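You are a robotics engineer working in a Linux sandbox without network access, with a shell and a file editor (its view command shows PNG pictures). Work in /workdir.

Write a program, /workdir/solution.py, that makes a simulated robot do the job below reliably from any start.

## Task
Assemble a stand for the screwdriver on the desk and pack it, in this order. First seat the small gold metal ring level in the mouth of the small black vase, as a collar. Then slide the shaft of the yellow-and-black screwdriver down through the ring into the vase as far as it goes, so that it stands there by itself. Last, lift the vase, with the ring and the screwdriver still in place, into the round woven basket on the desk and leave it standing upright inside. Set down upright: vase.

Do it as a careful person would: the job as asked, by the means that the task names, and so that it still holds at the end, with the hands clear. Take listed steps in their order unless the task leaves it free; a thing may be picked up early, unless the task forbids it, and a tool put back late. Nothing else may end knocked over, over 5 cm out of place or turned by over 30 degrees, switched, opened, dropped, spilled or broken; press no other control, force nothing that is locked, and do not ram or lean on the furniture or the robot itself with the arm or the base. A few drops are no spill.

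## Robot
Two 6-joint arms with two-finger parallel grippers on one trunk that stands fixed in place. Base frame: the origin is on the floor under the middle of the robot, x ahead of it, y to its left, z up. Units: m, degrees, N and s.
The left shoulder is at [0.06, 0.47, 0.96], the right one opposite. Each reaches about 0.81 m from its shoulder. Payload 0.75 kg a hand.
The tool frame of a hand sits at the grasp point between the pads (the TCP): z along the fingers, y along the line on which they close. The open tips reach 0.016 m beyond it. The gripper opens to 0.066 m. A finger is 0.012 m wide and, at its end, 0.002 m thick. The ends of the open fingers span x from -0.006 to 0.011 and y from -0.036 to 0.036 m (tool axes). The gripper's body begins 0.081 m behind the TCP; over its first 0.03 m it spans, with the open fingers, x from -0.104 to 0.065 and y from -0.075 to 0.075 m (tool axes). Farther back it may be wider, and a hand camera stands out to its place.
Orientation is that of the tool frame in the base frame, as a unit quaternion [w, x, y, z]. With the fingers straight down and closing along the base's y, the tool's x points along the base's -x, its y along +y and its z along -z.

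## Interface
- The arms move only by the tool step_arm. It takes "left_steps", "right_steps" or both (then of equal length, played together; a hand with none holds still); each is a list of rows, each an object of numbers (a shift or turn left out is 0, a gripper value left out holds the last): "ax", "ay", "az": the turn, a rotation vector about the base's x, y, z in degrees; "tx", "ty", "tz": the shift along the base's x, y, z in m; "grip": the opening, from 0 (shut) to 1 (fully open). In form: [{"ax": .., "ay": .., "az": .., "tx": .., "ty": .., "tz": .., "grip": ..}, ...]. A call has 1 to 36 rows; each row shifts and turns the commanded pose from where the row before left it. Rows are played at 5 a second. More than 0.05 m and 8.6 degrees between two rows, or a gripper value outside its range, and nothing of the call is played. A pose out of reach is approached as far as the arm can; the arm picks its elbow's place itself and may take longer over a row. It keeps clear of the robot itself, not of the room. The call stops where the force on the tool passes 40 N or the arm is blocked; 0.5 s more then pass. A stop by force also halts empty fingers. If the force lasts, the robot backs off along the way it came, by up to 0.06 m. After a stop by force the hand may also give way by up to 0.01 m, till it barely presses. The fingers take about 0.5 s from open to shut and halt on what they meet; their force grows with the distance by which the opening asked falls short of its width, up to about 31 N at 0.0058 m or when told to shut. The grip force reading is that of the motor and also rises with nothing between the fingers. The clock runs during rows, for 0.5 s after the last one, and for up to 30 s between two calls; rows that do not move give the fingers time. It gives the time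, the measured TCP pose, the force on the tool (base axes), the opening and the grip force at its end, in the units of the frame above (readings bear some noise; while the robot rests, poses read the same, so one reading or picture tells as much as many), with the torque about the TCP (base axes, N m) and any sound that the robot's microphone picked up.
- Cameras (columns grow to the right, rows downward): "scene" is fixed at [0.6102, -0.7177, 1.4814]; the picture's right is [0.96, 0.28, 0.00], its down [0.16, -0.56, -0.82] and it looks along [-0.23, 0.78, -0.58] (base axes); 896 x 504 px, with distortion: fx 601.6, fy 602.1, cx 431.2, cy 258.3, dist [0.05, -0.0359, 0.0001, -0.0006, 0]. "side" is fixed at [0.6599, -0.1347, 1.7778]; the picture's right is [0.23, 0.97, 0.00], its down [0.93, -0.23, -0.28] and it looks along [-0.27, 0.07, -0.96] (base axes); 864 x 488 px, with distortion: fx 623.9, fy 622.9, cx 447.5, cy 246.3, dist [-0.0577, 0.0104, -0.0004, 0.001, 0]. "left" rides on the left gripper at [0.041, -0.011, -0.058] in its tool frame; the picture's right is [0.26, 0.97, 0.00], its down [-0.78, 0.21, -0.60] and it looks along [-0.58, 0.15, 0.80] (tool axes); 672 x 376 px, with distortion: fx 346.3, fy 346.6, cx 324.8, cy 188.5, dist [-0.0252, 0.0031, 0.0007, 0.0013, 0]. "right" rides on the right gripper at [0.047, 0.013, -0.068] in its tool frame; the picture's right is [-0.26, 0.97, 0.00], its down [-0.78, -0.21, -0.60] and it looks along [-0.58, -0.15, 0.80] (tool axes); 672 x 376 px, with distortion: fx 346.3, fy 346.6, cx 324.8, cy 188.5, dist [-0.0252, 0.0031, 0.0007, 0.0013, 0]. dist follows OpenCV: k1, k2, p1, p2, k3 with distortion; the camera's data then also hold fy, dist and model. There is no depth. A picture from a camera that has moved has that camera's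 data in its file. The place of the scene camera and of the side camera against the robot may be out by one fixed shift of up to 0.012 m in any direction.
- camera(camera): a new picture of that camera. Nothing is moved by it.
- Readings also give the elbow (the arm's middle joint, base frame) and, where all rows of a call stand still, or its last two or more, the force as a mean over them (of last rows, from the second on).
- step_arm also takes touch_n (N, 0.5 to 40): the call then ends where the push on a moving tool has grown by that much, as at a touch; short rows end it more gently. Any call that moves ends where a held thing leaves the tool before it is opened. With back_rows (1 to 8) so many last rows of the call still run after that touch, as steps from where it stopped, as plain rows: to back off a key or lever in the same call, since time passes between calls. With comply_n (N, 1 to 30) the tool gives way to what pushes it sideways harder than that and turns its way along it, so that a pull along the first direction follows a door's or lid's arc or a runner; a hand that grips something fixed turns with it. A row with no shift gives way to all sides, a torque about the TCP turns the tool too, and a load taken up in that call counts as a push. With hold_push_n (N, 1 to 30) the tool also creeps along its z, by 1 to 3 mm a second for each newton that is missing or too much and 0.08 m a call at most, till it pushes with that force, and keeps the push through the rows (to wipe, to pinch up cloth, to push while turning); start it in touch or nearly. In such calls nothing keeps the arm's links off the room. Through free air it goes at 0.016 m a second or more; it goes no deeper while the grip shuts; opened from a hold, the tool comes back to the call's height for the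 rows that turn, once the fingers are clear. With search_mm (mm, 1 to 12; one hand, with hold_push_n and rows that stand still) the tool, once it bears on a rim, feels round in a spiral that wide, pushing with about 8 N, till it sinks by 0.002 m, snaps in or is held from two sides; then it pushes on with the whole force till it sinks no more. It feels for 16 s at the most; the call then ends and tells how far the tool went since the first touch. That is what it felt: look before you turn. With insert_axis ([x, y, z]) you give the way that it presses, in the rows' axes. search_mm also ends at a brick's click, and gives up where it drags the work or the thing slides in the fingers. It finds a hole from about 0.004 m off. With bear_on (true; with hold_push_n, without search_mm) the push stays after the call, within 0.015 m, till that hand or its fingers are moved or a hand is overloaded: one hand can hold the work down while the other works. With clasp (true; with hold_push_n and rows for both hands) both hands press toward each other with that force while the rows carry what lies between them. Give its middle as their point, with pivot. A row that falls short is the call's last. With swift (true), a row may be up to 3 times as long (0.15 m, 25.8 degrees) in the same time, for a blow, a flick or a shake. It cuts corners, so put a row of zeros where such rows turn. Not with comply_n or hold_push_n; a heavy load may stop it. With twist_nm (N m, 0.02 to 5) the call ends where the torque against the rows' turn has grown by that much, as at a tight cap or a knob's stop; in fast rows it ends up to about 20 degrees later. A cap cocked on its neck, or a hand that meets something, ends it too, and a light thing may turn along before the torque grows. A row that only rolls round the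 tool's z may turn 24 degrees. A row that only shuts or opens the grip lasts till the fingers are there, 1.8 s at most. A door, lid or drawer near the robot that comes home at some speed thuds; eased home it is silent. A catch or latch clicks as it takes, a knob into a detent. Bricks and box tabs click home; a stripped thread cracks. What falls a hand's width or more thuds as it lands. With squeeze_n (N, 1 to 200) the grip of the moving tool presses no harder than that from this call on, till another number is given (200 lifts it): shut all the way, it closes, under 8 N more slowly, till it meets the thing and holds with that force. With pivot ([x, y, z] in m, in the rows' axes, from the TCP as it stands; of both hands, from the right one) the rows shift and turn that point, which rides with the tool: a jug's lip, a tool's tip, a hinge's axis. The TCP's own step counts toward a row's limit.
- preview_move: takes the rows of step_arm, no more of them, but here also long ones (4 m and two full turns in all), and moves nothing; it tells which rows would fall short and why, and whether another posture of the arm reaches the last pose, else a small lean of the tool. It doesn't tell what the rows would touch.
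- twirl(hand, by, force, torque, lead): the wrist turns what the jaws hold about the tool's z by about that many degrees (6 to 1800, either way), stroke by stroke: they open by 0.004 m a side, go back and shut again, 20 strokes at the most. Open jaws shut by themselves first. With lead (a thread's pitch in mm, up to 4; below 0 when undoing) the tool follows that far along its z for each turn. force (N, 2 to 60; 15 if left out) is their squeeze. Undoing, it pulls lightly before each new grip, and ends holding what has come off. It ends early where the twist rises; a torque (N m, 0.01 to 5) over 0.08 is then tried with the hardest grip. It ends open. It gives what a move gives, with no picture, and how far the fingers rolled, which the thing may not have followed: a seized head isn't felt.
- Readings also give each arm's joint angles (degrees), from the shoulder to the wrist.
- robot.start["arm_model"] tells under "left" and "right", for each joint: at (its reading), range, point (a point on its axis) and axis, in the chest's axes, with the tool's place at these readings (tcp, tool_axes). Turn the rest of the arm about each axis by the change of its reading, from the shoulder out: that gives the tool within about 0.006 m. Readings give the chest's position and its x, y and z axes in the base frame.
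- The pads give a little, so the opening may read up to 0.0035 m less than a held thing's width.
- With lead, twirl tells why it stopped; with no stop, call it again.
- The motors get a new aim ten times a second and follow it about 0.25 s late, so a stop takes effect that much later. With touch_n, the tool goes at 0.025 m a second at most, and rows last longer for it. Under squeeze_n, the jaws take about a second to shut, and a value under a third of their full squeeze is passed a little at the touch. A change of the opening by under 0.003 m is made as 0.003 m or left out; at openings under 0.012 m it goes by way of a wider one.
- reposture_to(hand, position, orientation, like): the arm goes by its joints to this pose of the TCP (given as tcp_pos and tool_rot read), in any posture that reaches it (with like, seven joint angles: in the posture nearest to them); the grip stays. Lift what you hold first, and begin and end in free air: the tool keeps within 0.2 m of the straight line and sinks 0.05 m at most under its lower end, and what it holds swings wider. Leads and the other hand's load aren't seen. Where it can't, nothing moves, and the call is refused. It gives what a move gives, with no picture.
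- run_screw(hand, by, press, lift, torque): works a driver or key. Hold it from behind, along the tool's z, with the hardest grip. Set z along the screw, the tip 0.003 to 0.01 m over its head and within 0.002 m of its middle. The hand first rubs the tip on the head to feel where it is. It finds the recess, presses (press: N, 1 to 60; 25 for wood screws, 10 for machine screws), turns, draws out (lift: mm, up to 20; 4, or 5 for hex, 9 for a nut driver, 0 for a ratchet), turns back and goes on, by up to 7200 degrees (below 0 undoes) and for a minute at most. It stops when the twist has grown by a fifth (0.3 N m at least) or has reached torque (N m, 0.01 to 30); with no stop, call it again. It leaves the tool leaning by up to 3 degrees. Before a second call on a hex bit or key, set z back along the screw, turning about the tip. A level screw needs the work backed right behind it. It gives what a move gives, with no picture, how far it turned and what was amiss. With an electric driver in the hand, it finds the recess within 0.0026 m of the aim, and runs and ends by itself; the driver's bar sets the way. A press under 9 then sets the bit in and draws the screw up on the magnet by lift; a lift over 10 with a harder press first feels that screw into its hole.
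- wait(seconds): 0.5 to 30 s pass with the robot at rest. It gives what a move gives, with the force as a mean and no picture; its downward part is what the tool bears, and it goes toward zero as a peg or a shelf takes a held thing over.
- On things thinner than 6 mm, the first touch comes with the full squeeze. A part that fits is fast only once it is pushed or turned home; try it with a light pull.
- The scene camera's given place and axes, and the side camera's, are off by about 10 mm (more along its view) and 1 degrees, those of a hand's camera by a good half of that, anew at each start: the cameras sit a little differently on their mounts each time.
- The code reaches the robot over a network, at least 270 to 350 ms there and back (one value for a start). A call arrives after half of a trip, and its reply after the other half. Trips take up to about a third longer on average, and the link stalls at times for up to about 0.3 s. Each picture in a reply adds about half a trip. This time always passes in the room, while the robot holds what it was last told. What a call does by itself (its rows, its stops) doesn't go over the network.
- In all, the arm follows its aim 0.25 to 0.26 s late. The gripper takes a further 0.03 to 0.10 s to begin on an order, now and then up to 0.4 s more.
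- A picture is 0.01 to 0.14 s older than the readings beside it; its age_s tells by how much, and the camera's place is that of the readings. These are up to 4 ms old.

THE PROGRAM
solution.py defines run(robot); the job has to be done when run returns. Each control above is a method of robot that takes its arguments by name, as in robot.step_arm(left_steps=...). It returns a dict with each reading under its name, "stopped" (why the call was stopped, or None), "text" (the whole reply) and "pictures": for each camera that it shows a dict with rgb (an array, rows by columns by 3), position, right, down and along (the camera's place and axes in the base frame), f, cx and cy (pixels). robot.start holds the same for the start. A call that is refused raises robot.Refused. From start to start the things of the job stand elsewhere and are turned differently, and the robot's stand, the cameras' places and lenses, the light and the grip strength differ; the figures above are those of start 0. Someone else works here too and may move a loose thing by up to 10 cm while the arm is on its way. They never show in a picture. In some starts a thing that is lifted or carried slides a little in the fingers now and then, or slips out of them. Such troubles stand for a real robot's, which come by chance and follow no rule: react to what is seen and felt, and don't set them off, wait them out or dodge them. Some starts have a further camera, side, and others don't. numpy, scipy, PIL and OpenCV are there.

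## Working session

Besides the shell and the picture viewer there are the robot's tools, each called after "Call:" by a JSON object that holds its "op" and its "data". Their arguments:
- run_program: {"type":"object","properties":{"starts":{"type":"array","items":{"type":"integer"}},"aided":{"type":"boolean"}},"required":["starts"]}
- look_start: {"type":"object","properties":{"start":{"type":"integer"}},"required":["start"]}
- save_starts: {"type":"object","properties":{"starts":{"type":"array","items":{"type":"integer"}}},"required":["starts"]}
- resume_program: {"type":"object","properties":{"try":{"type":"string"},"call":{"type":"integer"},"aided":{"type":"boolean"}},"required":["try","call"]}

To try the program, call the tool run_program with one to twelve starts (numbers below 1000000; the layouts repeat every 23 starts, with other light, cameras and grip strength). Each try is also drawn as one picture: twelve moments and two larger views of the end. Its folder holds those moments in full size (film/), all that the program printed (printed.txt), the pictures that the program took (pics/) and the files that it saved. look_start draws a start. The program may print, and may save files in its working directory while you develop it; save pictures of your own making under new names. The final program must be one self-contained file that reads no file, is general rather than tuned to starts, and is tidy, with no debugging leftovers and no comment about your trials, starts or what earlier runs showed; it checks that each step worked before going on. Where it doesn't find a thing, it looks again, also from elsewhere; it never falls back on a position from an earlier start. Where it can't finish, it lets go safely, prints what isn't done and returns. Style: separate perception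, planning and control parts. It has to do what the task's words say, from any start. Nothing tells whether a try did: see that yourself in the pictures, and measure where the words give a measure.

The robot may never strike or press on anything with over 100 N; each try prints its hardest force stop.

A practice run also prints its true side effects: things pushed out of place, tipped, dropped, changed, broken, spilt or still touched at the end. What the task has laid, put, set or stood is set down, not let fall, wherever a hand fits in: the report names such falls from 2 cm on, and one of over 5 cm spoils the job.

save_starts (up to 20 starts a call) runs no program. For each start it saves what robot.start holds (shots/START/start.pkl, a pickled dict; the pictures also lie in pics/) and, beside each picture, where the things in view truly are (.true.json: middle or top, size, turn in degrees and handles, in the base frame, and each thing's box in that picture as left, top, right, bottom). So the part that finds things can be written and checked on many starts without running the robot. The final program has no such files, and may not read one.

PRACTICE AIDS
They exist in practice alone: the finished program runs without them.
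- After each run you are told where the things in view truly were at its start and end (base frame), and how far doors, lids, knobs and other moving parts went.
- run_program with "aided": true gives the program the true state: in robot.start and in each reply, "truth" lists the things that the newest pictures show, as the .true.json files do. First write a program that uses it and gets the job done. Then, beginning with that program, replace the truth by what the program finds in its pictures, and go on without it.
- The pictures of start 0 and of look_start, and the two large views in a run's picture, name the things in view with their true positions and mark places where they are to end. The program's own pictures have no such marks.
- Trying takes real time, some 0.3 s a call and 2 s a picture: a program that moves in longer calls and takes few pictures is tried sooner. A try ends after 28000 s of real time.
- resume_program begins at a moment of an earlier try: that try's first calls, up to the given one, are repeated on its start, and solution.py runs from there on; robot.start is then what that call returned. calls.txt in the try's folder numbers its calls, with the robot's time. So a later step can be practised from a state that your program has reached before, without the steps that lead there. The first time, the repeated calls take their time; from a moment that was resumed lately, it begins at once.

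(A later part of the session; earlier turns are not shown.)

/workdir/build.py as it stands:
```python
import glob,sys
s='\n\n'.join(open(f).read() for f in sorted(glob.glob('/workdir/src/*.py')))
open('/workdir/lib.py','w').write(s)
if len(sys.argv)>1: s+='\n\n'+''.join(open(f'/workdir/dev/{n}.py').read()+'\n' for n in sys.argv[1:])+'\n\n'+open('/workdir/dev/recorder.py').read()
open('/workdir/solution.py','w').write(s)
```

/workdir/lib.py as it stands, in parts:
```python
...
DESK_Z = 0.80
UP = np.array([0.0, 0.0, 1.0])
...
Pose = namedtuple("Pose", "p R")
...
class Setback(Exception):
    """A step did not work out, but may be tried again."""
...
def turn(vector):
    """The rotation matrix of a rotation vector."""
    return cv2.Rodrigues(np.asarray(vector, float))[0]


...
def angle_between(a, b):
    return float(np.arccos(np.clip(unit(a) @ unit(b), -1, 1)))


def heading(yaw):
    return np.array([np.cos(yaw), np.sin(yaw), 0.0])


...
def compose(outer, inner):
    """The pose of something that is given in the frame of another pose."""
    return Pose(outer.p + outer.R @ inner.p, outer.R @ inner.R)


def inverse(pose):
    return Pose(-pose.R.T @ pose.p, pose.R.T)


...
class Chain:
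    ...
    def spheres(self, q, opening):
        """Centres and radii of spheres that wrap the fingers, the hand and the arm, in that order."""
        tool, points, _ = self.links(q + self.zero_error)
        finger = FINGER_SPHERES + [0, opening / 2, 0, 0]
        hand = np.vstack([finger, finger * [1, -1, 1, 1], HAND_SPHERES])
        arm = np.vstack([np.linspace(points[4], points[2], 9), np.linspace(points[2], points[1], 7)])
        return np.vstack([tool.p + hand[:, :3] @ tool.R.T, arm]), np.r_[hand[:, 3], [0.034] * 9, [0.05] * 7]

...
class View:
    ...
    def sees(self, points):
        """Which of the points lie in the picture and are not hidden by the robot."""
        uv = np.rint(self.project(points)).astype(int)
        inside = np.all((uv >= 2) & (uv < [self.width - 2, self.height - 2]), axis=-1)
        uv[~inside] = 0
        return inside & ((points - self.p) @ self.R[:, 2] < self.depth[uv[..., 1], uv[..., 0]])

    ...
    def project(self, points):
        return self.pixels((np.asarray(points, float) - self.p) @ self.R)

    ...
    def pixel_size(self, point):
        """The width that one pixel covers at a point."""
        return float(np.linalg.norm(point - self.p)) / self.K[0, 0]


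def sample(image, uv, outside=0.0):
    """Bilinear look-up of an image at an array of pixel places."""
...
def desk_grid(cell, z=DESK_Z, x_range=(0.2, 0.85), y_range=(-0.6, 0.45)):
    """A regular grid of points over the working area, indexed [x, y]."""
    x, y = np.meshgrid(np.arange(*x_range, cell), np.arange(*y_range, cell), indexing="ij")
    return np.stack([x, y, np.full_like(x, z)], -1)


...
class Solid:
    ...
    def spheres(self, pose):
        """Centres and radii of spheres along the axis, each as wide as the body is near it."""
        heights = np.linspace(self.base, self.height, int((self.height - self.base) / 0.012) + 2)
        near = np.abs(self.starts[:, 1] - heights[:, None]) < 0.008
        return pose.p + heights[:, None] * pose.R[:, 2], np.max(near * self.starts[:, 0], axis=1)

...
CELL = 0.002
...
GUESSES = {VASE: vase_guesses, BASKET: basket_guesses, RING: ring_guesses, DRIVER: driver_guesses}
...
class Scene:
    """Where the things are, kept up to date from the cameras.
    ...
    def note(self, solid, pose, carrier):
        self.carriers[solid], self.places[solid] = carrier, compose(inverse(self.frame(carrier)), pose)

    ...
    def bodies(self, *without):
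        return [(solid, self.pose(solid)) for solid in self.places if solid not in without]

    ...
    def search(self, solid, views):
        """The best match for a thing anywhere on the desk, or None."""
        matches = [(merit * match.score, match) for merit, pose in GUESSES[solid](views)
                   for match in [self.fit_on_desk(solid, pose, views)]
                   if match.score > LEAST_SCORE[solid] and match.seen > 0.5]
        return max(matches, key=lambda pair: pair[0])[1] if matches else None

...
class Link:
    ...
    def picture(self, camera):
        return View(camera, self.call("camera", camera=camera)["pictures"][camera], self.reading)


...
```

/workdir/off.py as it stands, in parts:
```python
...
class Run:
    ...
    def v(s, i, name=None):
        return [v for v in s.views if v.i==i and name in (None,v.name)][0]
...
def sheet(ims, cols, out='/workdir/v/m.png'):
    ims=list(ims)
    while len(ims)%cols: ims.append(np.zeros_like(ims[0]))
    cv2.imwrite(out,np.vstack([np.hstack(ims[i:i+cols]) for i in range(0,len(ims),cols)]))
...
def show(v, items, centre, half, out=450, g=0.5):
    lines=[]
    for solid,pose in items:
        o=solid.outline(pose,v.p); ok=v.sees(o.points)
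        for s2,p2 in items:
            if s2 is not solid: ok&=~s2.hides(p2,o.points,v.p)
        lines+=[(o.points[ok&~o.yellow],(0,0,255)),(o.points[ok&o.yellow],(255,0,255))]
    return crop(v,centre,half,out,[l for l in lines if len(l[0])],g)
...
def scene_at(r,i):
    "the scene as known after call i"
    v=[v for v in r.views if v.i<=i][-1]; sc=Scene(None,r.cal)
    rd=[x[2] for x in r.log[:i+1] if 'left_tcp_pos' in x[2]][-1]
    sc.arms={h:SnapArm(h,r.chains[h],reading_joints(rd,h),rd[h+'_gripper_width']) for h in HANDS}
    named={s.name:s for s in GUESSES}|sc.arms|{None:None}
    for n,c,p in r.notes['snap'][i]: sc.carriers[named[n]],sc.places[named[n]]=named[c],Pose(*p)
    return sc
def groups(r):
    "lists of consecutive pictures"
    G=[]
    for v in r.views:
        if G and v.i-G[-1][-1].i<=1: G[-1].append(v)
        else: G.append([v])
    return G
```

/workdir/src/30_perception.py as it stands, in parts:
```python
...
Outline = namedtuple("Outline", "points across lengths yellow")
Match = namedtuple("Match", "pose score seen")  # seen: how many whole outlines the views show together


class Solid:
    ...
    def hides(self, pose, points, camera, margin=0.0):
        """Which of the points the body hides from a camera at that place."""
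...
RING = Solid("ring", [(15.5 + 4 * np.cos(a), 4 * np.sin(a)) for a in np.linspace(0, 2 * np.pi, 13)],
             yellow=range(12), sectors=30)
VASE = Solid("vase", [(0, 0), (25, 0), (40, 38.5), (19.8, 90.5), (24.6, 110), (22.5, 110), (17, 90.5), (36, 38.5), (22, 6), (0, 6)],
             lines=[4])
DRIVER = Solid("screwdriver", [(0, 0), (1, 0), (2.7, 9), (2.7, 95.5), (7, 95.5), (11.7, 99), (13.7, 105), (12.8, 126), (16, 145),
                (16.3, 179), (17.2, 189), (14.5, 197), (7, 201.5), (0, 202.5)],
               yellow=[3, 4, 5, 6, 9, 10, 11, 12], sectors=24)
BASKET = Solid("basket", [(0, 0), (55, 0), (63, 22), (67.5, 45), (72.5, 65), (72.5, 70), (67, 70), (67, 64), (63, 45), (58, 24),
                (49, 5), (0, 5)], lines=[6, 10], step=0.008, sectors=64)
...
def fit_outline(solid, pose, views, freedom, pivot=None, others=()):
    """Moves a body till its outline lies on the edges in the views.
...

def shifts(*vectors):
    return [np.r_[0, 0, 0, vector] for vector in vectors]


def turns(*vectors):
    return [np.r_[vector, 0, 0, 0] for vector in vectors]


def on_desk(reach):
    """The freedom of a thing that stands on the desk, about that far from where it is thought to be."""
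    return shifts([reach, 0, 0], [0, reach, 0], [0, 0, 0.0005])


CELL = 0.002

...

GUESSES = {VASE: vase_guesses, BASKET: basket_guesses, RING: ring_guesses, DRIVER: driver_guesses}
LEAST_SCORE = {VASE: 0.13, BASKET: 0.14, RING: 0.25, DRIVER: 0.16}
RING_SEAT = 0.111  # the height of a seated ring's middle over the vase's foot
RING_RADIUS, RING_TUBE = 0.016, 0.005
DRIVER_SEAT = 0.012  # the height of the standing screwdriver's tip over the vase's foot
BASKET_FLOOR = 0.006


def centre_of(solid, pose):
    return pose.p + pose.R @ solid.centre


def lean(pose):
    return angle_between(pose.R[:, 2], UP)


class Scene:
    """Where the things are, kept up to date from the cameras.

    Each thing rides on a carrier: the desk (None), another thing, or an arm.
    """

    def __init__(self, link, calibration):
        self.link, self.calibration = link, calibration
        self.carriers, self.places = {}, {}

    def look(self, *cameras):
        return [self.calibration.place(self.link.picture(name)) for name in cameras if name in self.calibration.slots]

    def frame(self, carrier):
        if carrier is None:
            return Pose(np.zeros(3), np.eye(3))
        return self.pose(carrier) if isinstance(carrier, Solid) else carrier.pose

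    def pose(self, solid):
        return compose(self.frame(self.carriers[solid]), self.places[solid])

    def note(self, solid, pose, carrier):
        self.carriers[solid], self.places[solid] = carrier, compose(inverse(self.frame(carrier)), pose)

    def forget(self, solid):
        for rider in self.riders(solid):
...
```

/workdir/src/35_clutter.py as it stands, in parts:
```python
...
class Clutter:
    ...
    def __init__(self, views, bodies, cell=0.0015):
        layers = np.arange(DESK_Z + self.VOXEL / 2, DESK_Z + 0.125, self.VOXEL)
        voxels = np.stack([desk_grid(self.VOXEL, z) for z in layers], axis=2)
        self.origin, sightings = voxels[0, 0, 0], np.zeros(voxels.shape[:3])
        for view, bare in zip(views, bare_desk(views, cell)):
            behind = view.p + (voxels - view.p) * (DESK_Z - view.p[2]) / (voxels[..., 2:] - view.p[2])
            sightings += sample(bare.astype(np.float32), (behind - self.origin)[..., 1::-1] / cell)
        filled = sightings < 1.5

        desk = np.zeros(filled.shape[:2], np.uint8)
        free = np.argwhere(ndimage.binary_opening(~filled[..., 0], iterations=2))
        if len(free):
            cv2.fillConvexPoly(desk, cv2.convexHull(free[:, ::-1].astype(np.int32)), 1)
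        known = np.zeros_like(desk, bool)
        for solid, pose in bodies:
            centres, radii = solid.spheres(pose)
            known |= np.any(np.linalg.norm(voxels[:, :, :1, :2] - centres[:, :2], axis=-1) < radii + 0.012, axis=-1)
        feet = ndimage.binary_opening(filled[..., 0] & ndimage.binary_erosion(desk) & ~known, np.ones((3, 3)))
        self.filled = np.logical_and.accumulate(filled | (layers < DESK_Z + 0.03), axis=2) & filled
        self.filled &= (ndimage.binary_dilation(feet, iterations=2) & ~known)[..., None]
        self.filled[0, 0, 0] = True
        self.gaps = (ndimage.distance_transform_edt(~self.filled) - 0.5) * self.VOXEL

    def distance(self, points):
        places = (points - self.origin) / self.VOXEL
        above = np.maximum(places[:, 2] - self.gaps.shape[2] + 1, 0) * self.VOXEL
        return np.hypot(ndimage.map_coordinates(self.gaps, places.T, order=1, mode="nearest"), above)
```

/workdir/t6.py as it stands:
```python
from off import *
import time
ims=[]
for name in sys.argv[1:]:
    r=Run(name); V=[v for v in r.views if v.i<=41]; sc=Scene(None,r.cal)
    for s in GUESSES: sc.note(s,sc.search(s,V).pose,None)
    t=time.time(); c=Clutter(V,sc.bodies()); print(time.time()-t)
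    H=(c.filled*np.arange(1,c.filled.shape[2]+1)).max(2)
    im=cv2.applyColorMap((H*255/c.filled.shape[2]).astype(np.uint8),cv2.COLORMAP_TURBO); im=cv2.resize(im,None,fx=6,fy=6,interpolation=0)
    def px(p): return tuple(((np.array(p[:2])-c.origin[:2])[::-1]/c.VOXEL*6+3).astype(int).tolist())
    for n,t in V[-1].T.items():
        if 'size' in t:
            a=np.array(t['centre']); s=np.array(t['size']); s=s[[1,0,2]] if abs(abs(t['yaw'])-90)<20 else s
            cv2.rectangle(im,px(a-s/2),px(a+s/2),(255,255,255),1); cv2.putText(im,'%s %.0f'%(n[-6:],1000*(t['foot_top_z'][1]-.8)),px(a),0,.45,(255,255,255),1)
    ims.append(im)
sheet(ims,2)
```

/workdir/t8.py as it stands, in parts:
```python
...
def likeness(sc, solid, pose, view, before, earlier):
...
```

View /workdir/v/m.png

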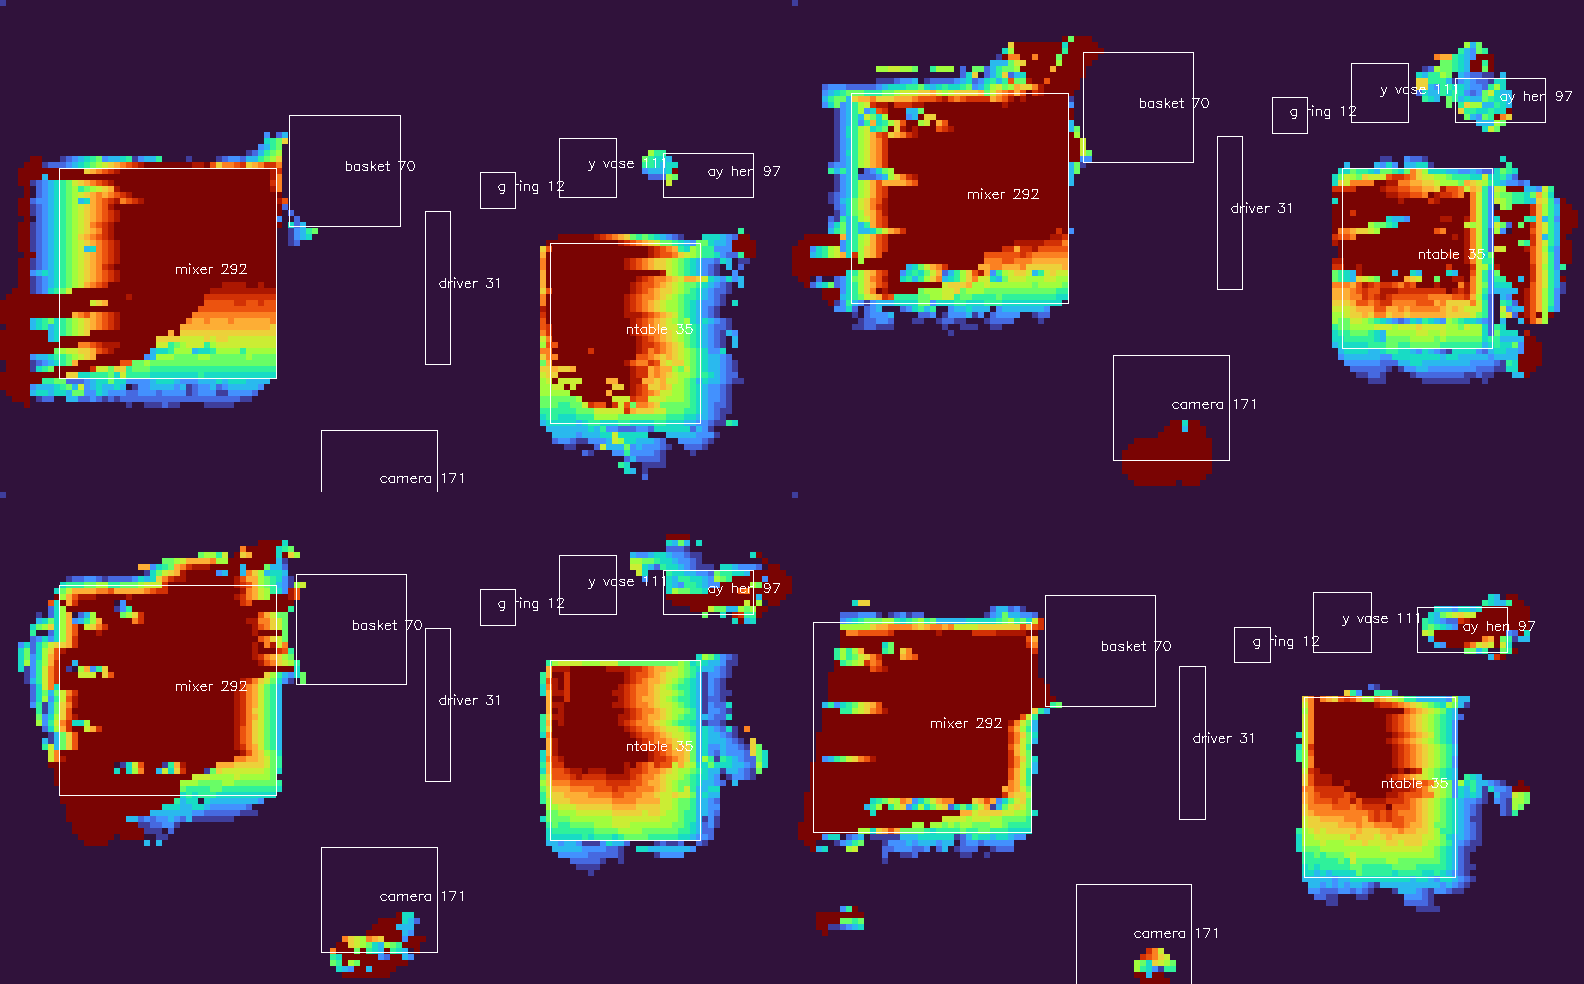

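```bash
cd /workdir && python3 - <<'EOF'
p='src/35_clutter.py'; s=open(p).read()
a=s.index("        desk = np.zeros"); b=s.index("    def distance")
s=s[:a]+'''        foreign = filled[..., 0].copy()
        foreign[:np.argmax(np.sum(~foreign, axis=1) > 15) + 1] = False  # short of the desk's near edge
        for solid, pose in bodies:
            centres, radii = solid.spheres(pose)
            foreign &= np.all(np.linalg.norm(voxels[:, :, :1, :2] - centres[:, :2], axis=-1) > radii + 0.012, axis=-1)
        foreign = ndimage.binary_dilation(ndimage.binary_opening(foreign, np.ones((3, 3))))
        self.filled = filled & foreign[..., None]
        self.gaps = (ndimage.distance_transform_edt(~self.filled) - 0.5) * self.VOXEL

'''+s[b:]
open(p,'w').write(s)
EOF
sed -i 's/fx=6,fy=6/fx=4,fy=4/; s/VOXEL\*6+3/VOXEL*4+2/; s/sheet(ims,2)/sheet(ims,3)/' t6.py
python3 build.py && python3 t6.py 012_start18 012_start19 012_start20 014_start4 018_start2 014_start20
```

```text
1.2936995029449463
1.2623229026794434
1.3122303485870361
1.3002221584320068
1.2907869815826416
1.275496006011963
```

View /workdir/v/m.png

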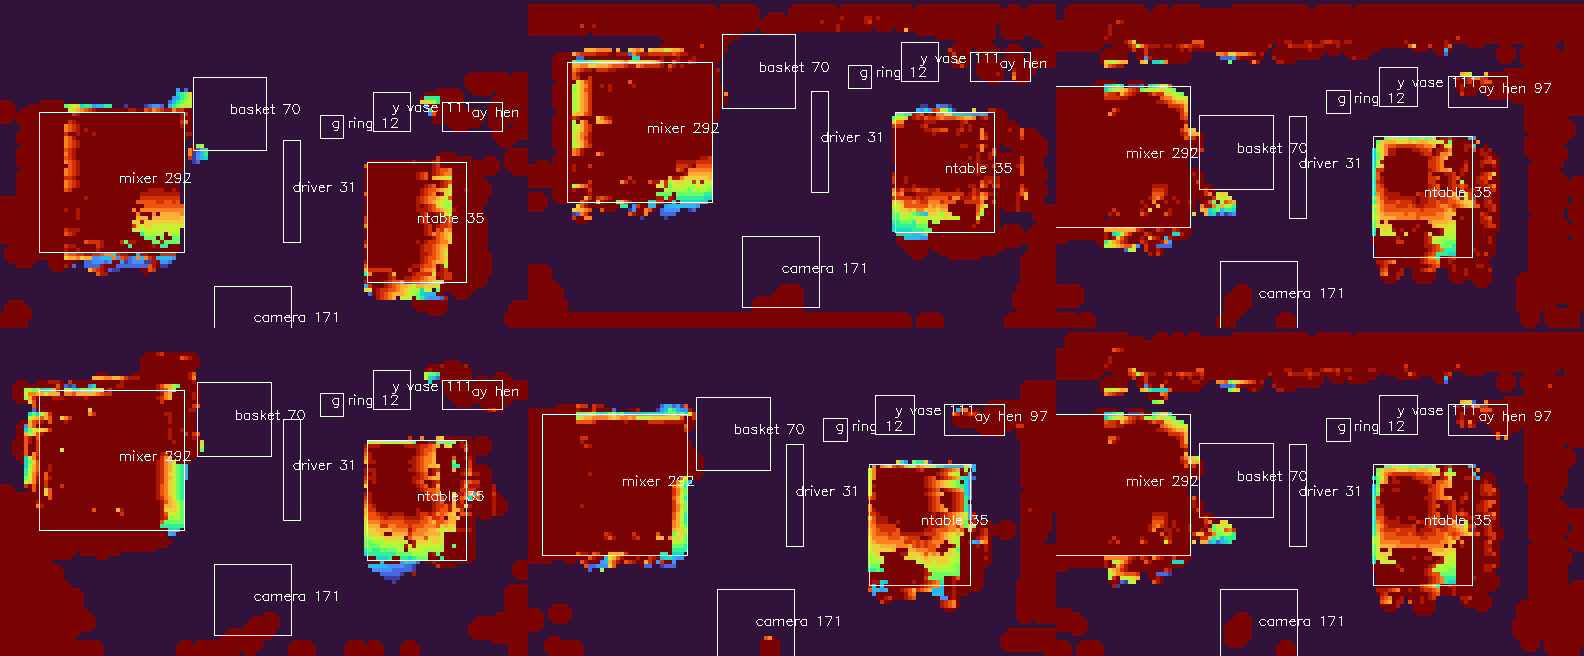

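```bash
cd /workdir && cat > src/35_clutter.py <<'EOF'
def bare_desk(views):
    """The cells of the desk where at least two views show the same wood grain as the rest do."""
    def smooth(image, width):
        return cv2.GaussianBlur(image, (0, 0), width / CELL)

    grid, grains, tints = desk_grid(CELL), [], []
    for view in views:
        red, green, blue, _ = cv2.split(smooth(sample(view.colours, view.project(grid)), 0.001))
        grain = green - smooth(green, 0.004)
        grains.append(grain / np.sqrt(smooth(grain ** 2, 0.006) + 0.004 ** 2) * view.sees(grid))
        tints.append(smooth(red - blue, 0.002))
    total, sightings = np.sum(grains, axis=0), np.zeros(grid.shape[:2])
    for grain, tint in zip(grains, tints):
        rest = total - grain
        agrees = smooth(grain * rest, 0.006) > 0.55 * np.sqrt(smooth(grain ** 2, 0.006) * smooth(rest ** 2, 0.006) + 0.3)
        if agrees.any():
            usual = np.median(tint[agrees])
            sightings += agrees & (grain != 0) & (np.abs(tint - usual) < 0.1 + 0.4 * abs(usual))
    return sightings >= 2


class Clutter:
    """Where other things may stand: wherever the bare desk has not been seen. Their height is assumed."""

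    TOP = DESK_Z + 0.1

    def __init__(self, views, bodies):
        grid = desk_grid(CELL)
        free = bare_desk(views)
        wide = ndimage.uniform_filter(free.astype(np.float32), (11, 101)) > 0.8
        free[:max(np.argmax(wide.any(axis=1)), 1)] = True  # short of the desk's near edge
        for solid, pose in bodies:
            centres, radii = solid.spheres(pose)
            free |= np.any(np.linalg.norm(grid[:, :, None, :2] - centres[:, :2], axis=-1) < radii + 0.012, axis=-1)
        taken = ndimage.binary_opening(~free, np.ones((11, 11)))
        self.corner = grid[0, 0, :2]
        self.gaps = CELL * (ndimage.distance_transform_edt(~taken) - ndimage.distance_transform_edt(taken))

    def nearness(self, centres, radii):
        """From 0, where spheres keep well clear, to 1, where they reach deep into the clutter."""
        beside = ndimage.map_coordinates(self.gaps, (centres[:, :2] - self.corner).T / CELL, order=1, mode="nearest")
        gap = np.min(np.maximum(beside, centres[:, 2] - self.TOP) - radii)
        return float(np.clip((0.01 - gap) / 0.04, 0, 1))
EOF
cat > t6.py <<'EOF'
from off import *
import time
ims=[]
for name in sys.argv[1:]:
    r=Run(name); V=[v for v in r.views if v.i<=41]; sc=Scene(None,r.cal)
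    for s in GUESSES: sc.note(s,sc.search(s,V).pose,None)
    t=time.time(); c=Clutter(V,sc.bodies()); print(time.time()-t)
    im=np.dstack([(c.gaps<0)*160]*3).astype(np.uint8)
    def px(p): return tuple(((np.array(p[:2])-c.corner)[::-1]/CELL).astype(int).tolist())
    for n,t in V[-1].T.items():
        if 'size' in t:
            a=np.array(t['centre']); s=np.array(t['size']); s=s[[1,0,2]] if abs(abs(t['yaw'])-90)<20 else s
            cv2.rectangle(im,px(a-s/2),px(a+s/2),(0,255,0),1)
    ims.append(im)
sheet(ims,3)
EOF
python3 build.py && python3 t6.py 012_start18 012_start19 012_start20 014_start4 018_start2 014_start20
```

```text
0.8784008026123047
0.9492604732513428
0.8895130157470703
0.8503062725067139
0.8699202537536621
0.8609616756439209
```

View /workdir/v/m.png

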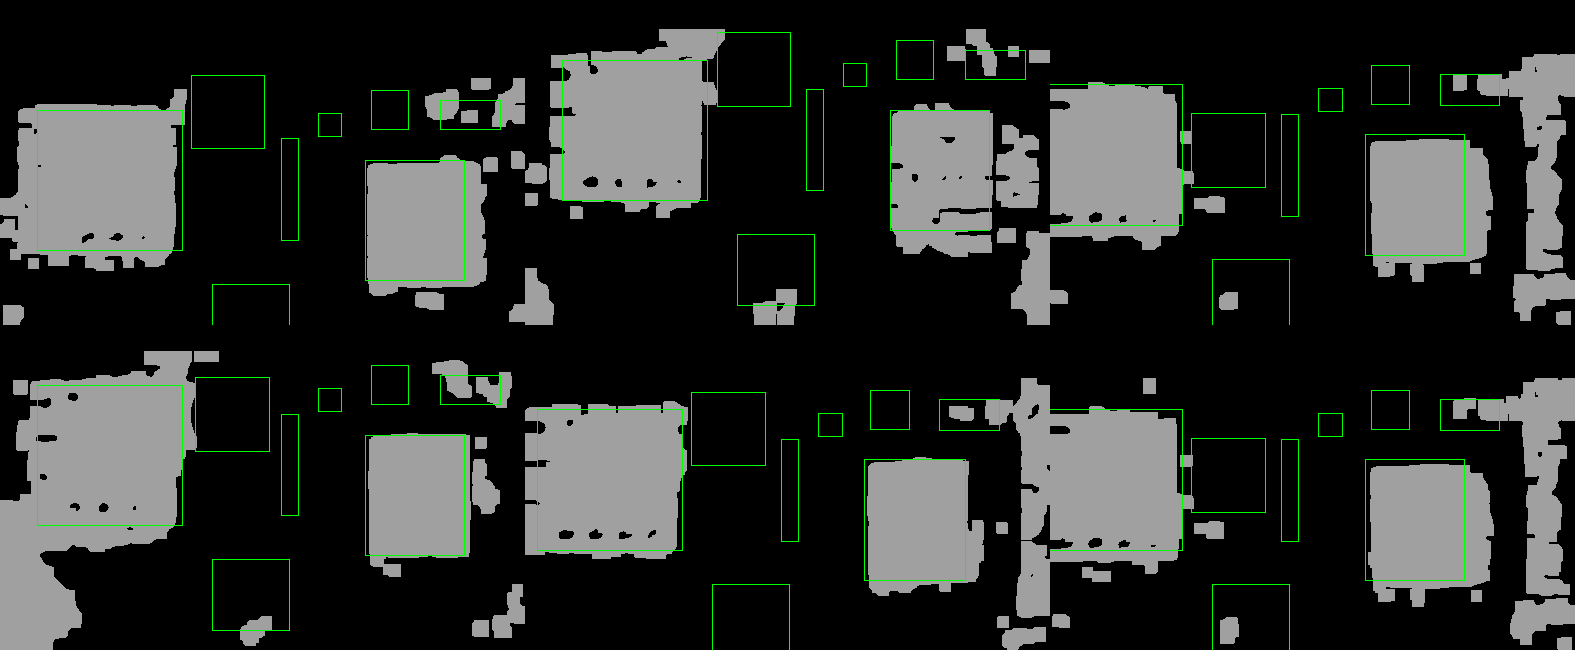

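```bash
cd /workdir && cat > src/35_clutter.py <<'EOF'
def bare_desk(views):
    """For each view, the cells of the desk where it shows the same wood grain as the other views do."""
    def smooth(image, width):
        return cv2.GaussianBlur(image, (0, 0), width / CELL)

    grid, grains, tints, masks = desk_grid(CELL), [], [], []
    for view in views:
        red, green, blue, _ = cv2.split(smooth(sample(view.colours, view.project(grid)), 0.001))
        grain = green - smooth(green, 0.004)
        grains.append(grain / np.sqrt(smooth(grain ** 2, 0.006) + 0.004 ** 2) * view.sees(grid))
        tints.append(smooth(red - blue, 0.002))
    total = np.sum(grains, axis=0)
    for grain, tint in zip(grains, tints):
        rest = total - grain
        agrees = smooth(grain * rest, 0.006) > 0.55 * np.sqrt(smooth(grain ** 2, 0.006) * smooth(rest ** 2, 0.006) + 0.3)
        usual = np.median(tint[agrees]) if agrees.any() else 0.0
        masks.append(agrees & (grain != 0) & (np.abs(tint - usual) < 0.1 + 0.4 * abs(usual)))
    return masks


class Clutter:
    """Where other things may stand: wherever no camera has looked through to the bare desk."""

    TOP = DESK_Z + 0.1  # how high such things are taken to be

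    def __init__(self, views, bodies):
        grid = desk_grid(CELL)
        self.corner = grid[0, 0, :2]
        layers = np.array([grid + height * UP for height in (0.0, 0.04)])
        sightings = np.zeros(layers.shape[:3])
        for view, bare in zip(views, bare_desk(views)):
            behind = view.p + (layers - view.p) * (DESK_Z - view.p[2]) / (layers[..., 2:] - view.p[2])
            sightings += sample(bare.astype(np.float32), (behind[..., :2] - self.corner)[..., ::-1] / CELL)
        free = sightings.min(0) > 1.5
        near_edge = np.argmax(np.any(ndimage.uniform_filter(free.astype(float), (11, 101)) > 0.8, axis=1))
        free[:near_edge + 1] = True
        for solid, pose in bodies:
            centres, radii = solid.spheres(pose)
            free |= np.any(np.linalg.norm(grid[:, :, None, :2] - centres[:, :2], axis=-1) < radii + 0.012, axis=-1)
        taken = ndimage.binary_opening(~free, np.ones((9, 9)))
        self.gaps = CELL * (ndimage.distance_transform_edt(~taken) - ndimage.distance_transform_edt(taken))

    def nearness(self, centres, radii):
        """From 0, where spheres keep well clear, to 1, where they reach deep into the clutter."""
        beside = ndimage.map_coordinates(self.gaps, (centres[:, :2] - self.corner).T / CELL, order=1, mode="nearest")
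        gap = np.min(np.maximum(beside, centres[:, 2] - self.TOP) - radii)
        return float(np.clip((0.01 - gap) / 0.04, 0, 1))
EOF
python3 build.py && python3 t6.py 012_start18 012_start19 012_start20 014_start4 018_start2 014_start20
```

```text
1.1777362823486328
1.1464815139770508
1.173792839050293
1.0822129249572754
1.199876070022583
1.0679662227630615
```

View /workdir/v/m.png

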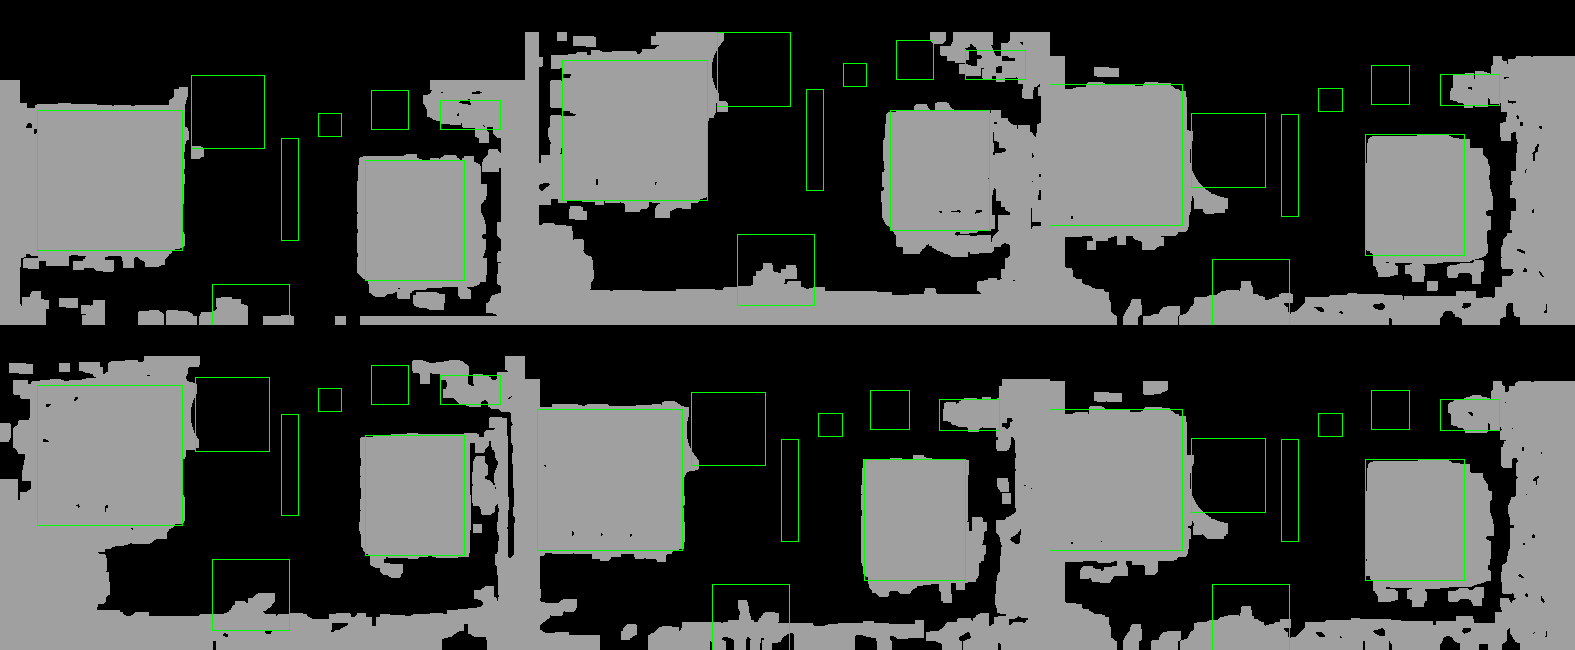

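```bash
cd /workdir && python3 - <<'EOF'
p='src/30_perception.py'; s=open(p).read()
head=s[:s.index('GUESSES = {VASE')]
head=head.replace('''def shifts(*vectors):''','''def likeness(solid, pose, view, portrait, others):
    """How alike a body's edges look in a view and in an earlier portrait, and what share of them both show."""
    outline = solid.outline(pose, view.p)
    spots = outline.points[:, None] + 1.2 * view.pixel_size(pose.p) * np.arange(-3, 4)[:, None] * outline.across[:, None]
    shift = portrait.pose.p - pose.p
    shown = view.sees(outline.points) & portrait.view.sees(outline.points + shift)
    for other, place in others:
        shown &= ~other.hides(place, outline.points, view.p)
    if shown.sum() < 8:
        return 0.0, 0.0
    now = np.diff(sample(view.colours, view.project(spots[shown])), axis=1)
    then = np.diff(sample(portrait.view.colours, portrait.view.project(spots[shown] + shift)), axis=1)
    both, power, former = (np.sum(pair, axis=(1, 2)) for pair in (now * then, now ** 2, then ** 2))
    weights = outline.lengths[shown] * former / (former + 0.02) + 1e-9
    return (np.average(both / np.sqrt((power + 0.002) * (former + 0.002)), weights=weights),
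            outline.lengths[shown].sum() / outline.lengths.sum())


def shifts(*vectors):''')
head=head.replace('''Match = namedtuple("Match", "pose score seen")  # seen: how many whole outlines the views show together
''','''Match = namedtuple("Match", "pose score seen")  # seen: how many whole outlines the views show together
Portrait = namedtuple("Portrait", "pose view")
''')
open(p,'w').write(head+'''GUESSES = {BASKET: basket_guesses, VASE: vase_guesses, RING: ring_guesses, DRIVER: driver_guesses}
''')
open('src/38_scene.py','w').write('''LEAST_SCORE = {VASE: 0.13, BASKET: 0.14, RING: 0.25, DRIVER: 0.16}
RING_SEAT = 0.111  # the height of a seated ring's middle over the vase's foot
RING_RADIUS, RING_TUBE = 0.016, 0.005
DRIVER_SEAT = 0.014  # the height of the standing screwdriver's tip over the vase's foot
BASKET_FLOOR = 0.006

# Where each thing belongs, in the order of the job: in what, how high over its foot, how high over
# its own origin it pivots there, by how much it may lean, and how loosely it sits (shift and turn).
Seat = namedtuple("Seat", "home height pivot leans play sway")
SEATS = {RING: Seat(VASE, RING_SEAT, 0.0, (0.6, 1.2), (0.0015, 0.0015, 0.001), 0.15),
         DRIVER: Seat(VASE, DRIVER_SEAT, RING_SEAT - DRIVER_SEAT, (0.2,), (0.0015, 0.0015, 0.004), 0.05),
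         VASE: Seat(BASKET, BASKET_FLOOR, 0.0, (), (0.007, 0.007, 0.001), 0.03)}


def centre_of(solid, pose):
    return pose.p + pose.R @ solid.centre


def lean(pose):
    return angle_between(pose.R[:, 2], UP)


class Scene:
    """Where the things are, kept up to date from the cameras.

    Each thing rides on a carrier: the desk (None), another thing, or an arm.
    """

    def __init__(self, link, calibration):
        self.link, self.calibration = link, calibration
        self.carriers, self.places = {}, {}
        self.lost = set(GUESSES)
        self.handled = set()
        self.portraits = {}
        self.clutter = None

    # What is known

    def frame(self, carrier):
        if carrier is None:
            return Pose(np.zeros(3), np.eye(3))
        return self.pose(carrier) if isinstance(carrier, Solid) else carrier.pose

    def pose(self, solid):
        return compose(self.frame(self.carriers[solid]), self.places[solid])

    def note(self, solid, pose, carrier):
        self.carriers[solid], self.places[solid] = carrier, compose(inverse(self.frame(carrier)), pose)
        self.lost.discard(solid)
        if carrier is not None:
            self.handled.add(solid)

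    def lose(self, solid):
        """Gives up what is known of a thing and of all that rides on it."""
        for gone in [solid] + self.riders(solid):
            del self.carriers[gone], self.places[gone]
            self.lost.add(gone)

    def riders(self, carrier):
        """The things that ride on a carrier, directly or by way of others."""
        direct = [solid for solid, own in self.carriers.items() if own is carrier]
        return direct + [rider for solid in direct for rider in self.riders(solid)]

    def load(self, arm):
        """The thing in an arm's fingers, or None."""
        return next((solid for solid, carrier in self.carriers.items() if carrier is arm), None)

    def at_home(self, solid):
        return self.carriers.get(solid) is SEATS[solid].home

    def bodies(self, *without):
        return [(solid, self.pose(solid)) for solid in self.places if solid not in without]

    # Looking

    def look(self, *cameras):
        """New views from these cameras, or else from all."""
        return [self.calibration.place(self.link.picture(name)) for name in cameras or self.calibration.slots]

    def fit(self, solid, pose, views, freedom, pivot=None):
        """Fits a thing in those views that show its place best."""
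        near = [view for view in views if np.any(view.sees(solid.spheres(pose)[0]))]
        near.sort(key=lambda view: view.pixel_size(centre_of(solid, pose)))
        return fit_outline(solid, pose, near[:6], freedom, pivot, self.bodies(solid))

    def fit_on_desk(self, solid, pose, views):
        freedom = shifts(*np.diag([0.004, 0.004, 0.0005])) + (turns(0.05 * UP) if solid is DRIVER else [])
        return self.fit(solid, pose, views, freedom)

    def fit_at_home(self, solid, views):
        """The best match for a thing in the place where it belongs, at whatever lean."""
        seat = SEATS[solid]
        pivot = seat.pivot * UP
        place = self.pose(seat.home).p + seat.height * UP + pivot
        tilts = [np.eye(3)] + [turn(tilt * heading(yaw)) for tilt in seat.leans for yaw in np.arange(6) * np.pi / 3]
        freedom = shifts(*np.diag(seat.play)) + turns([seat.sway, 0, 0], [0, seat.sway, 0])
        return max((self.fit(solid, Pose(place - R @ pivot, R), views, freedom, pivot) for R in tilts),
                   key=lambda match: match.score)

    def search(self, solid, views):
        """The best match for a thing anywhere on the desk, or None."""
        matches = [(merit * match.score, match) for merit, pose in GUESSES[solid](views)
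                   for match in [self.fit_on_desk(solid, pose, views)]
                   if match.score > LEAST_SCORE[solid] and match.seen > 0.9]
        return max(matches, key=lambda pair: pair[0])[1] if matches else None

    def find(self, views):
        """Looks for the lost things on the desk and, once they have been handled, where they belong."""
        for solid in [solid for solid in GUESSES if solid in self.lost]:
            options = []
            if solid in self.handled:
                if SEATS[solid].home in self.lost:
                    continue
                options.append((self.fit_at_home(solid, views), SEATS[solid].home))
            options.append((self.search(solid, views), None))
            options = [(match, carrier) for match, carrier in options if match and match.score > LEAST_SCORE[solid]]
            if options:
                match, carrier = max(options, key=lambda option: option[0].score)
                self.note(solid, match.pose, carrier)
                self.portraits[solid] = {view.name: Portrait(match.pose, view) for view in views}

    def confirm(self, solid, views):
        """Makes sure that a thing sits where it belongs, and notes how."""
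        match = self.fit_at_home(solid, views)
        if match.score < LEAST_SCORE[solid]:
            self.lose(solid)
            raise Setback(f"the {solid.name} is not seen in the {SEATS[solid].home.name}")
        self.note(solid, match.pose, SEATS[solid].home)

    def follow_in_hand(self, solid, views):
        """Follows a held thing, which may have slid between the pads or pivoted on them."""
        arm = self.carriers[solid]
        x, y, z = arm.pose.R.T
        slack = 0.0015 if solid is RING else 0.004
        freedom = shifts(slack * x, 0.0005 * y, slack * z) + turns(0.08 * y) + (turns(0.015 * z) if solid is DRIVER else [])
        match = self.fit(solid, self.pose(solid), views, freedom, inverse(self.places[solid]).p)
        if match.score > LEAST_SCORE[solid]:
            self.note(solid, match.pose, arm)
        return match

    def familiarity(self, solid, pose, views):
        """How like its portraits a thing looks in views from the same places, or None if too little of it shows."""
        portraits = self.portraits[solid]
        results = np.array([(0.0, 0.0)] + [likeness(solid, pose, view, portraits[view.name], self.bodies(solid))
                                           for view in views if view.name in portraits
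                                           and np.linalg.norm(view.p - portraits[view.name].view.p) < 0.03])
        return np.average(results[:, 0], weights=results[:, 1]) if results[:, 1].sum() > 0.4 else None

    def follow_on_desk(self, solid, views):
        """Follows a thing that lies loose on the desk. Raises a setback if it is no longer there."""
        old = self.pose(solid)
        match = self.fit_on_desk(solid, old, views)
        strength = match.score / LEAST_SCORE[solid] if match.seen > 0.5 else None
        alike = max(filter(None, (self.familiarity(solid, pose, views) for pose in (old, match.pose))), default=None)
        if alike is None:
            gone = strength is not None and strength < 1
        else:
            gone = alike < 0.35 and (strength or 0) < 2.2
        if gone:
            self.lose(solid)
            raise Setback(f"the {solid.name} is no longer where it was")
        if strength and strength > 1:
            self.note(solid, match.pose, None)
            for view in views:
                if np.mean(view.sees(solid.outline(match.pose, view.p).points)) > 0.7:
                    self.portraits[solid][view.name] = Portrait(match.pose, view)

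    def follow(self, views):
        """Brings all that is held or lies loose up to date."""
        for solid, carrier in list(self.carriers.items()):
            if carrier is None:
                self.follow_on_desk(solid, views)
            elif not isinstance(carrier, Solid):
                self.follow_in_hand(solid, views)
''')
p='src/30_perception.py'; s=open(p).read()
a=s.index('def on_desk(reach)'); b=s.index('CELL = 0.002')
s=s[:a]+s[b:]
open(p,'w').write(s)
p='src/35_clutter.py'; s=open(p).read()
s=s.replace("(0.01 - gap) / 0.04","(0.02 - gap) / 0.04")
open(p,'w').write(s)
EOF
```

```text
(no output)
```

```bash
cd /workdir && python3 - <<'EOF'
p='src/38_scene.py'; s=open(p).read()
s=s.replace("np.any(view.sees(solid.spheres(pose)[0]))","np.any(view.sees(solid.outline(pose, view.p).points))")
open(p,'w').write(s)
EOF
python3 build.py && sed -i 's/    for n,c,p in r.notes\[.snap.\]\[i\]: sc.carriers\[named\[n\]\],sc.places\[named\[n\]\]=named\[c\],Pose(\*p)/&; sc.lost.discard(named[n])/' off.py && cat > t11.py <<'EOF'
from off import *
import time
r=Run('018_start4'); ims=[]
for g in groups(r):
    i=g[-1].i
    if i<130: continue
    sc=scene_at(r,min(i+1,max(r.notes['snap']))); out=f'{i} '+'+'.join(v.name[:2] for v in g)
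    if sc.carriers[VASE] not in (None,BASKET): continue
    for s in (VASE,DRIVER,RING):
        t=time.time(); m=sc.fit_at_home(s,g); out+=' | %s %.2f/%.1f lean %.0f z %.3f %.1fs'%(s.name[:4],m.score,m.seen,np.degrees(lean(m.pose)),m.pose.p[2],time.time()-t)
    sc2=scene_at(r,min(i+1,max(r.notes['snap']))); sc2.lose(DRIVER); m=sc2.fit_at_home(RING,g); out+=' | ring w/o drv %.2f'%m.score
    print(out, [ (t['tilt']) for n,t in g[-1].T.items() if n.endswith('ring')])
    if i in (134,166): ims+=[show(v,sc.bodies(BASKET),sc.pose(VASE).p+UP*.11,0.045,330) for v in (g+g)[:4]]
sheet(ims,4)
EOF
python3 t11.py
```

```text
134 sc+ri+le+si | vase 0.08/2.9 lean 1 z 0.808 0.1s | scre 0.31/1.9 lean 9 z 0.817 0.5s | ring 0.31/1.7 lean 2 z 0.912 0.4s | ring w/o drv 0.22 [1]
139 ri+sc+si | vase 0.08/1.9 lean 1 z 0.807 0.1s | scre 0.37/2.2 lean 10 z 0.816 0.4s | ring 0.38/2.0 lean 8 z 0.912 0.4s | ring w/o drv 0.28 [1]
142 ri+sc | vase 0.11/0.8 lean 3 z 0.807 0.0s | scre 0.42/1.1 lean 10 z 0.815 0.3s | ring 0.33/1.1 lean 2 z 0.911 0.3s | ring w/o drv 0.26 [1]
145 ri+sc | vase 0.11/0.8 lean 3 z 0.807 0.0s | scre 0.51/0.8 lean 9 z 0.813 0.3s | ring 0.29/0.5 lean 77 z 0.910 0.2s | ring w/o drv 0.25 [1]
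166 sc+le+ri | vase 0.18/1.5 lean 1 z 0.806 0.1s | scre 0.40/1.5 lean 11 z 0.822 0.3s | ring 0.50/1.0 lean 12 z 0.915 0.3s | ring w/o drv 0.29 [1]
```

View /workdir/v/m.png

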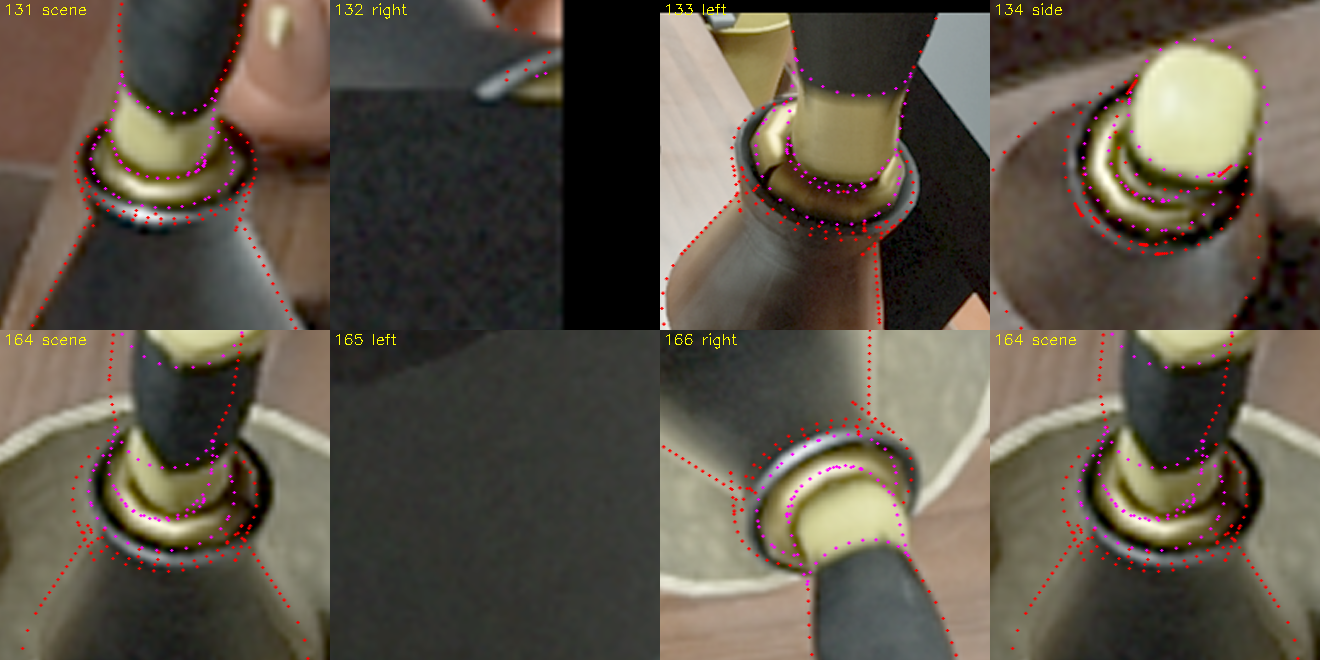

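```bash
cd /workdir && cat > t12.py <<'EOF'
from off import *
r=Run('018_start4'); g=groups(r)[-1]; sc=scene_at(r,166)
m=sc.fit_at_home(VASE,g); print(m, sc.pose(VASE).p, sc.pose(BASKET).p, [(n,t['centre'],t['tilt']) for n,t in g[-1].T.items() if n.endswith(('vase','basket'))])
for v in g: print(v.name, sc.fit_at_home(VASE,[v])[1:])
sc.note(VASE,m.pose,BASKET)
sheet([show(v,sc.bodies(),sc.pose(VASE).p+UP*.07,0.1,600) for v in g if v.name!='left'],2)
EOF
python3 t12.py
```

```text
Match(pose=Pose(p=array([ 0.3832, -0.1318,  0.8061]), R=array([[ 0.9999, -0.    , -0.0162],
       [-0.    ,  1.    , -0.0014],
       [ 0.0162,  0.0014,  0.9999]])), score=0.1772247189633299, seen=np.float64(1.4972156115975346)) [ 0.3771 -0.1357  0.8042] [ 0.3781 -0.1352  0.8005] [('clay vase', [0.381, -0.133, 0.86], 0), ('coiled basket', [0.379, -0.135, 0.835], 0)]
scene (0.14592099926273963, np.float64(0.6960961857116651))
left (0.0, 0.0)
right (0.19734449764653236, np.float64(0.7998806402067616))
```

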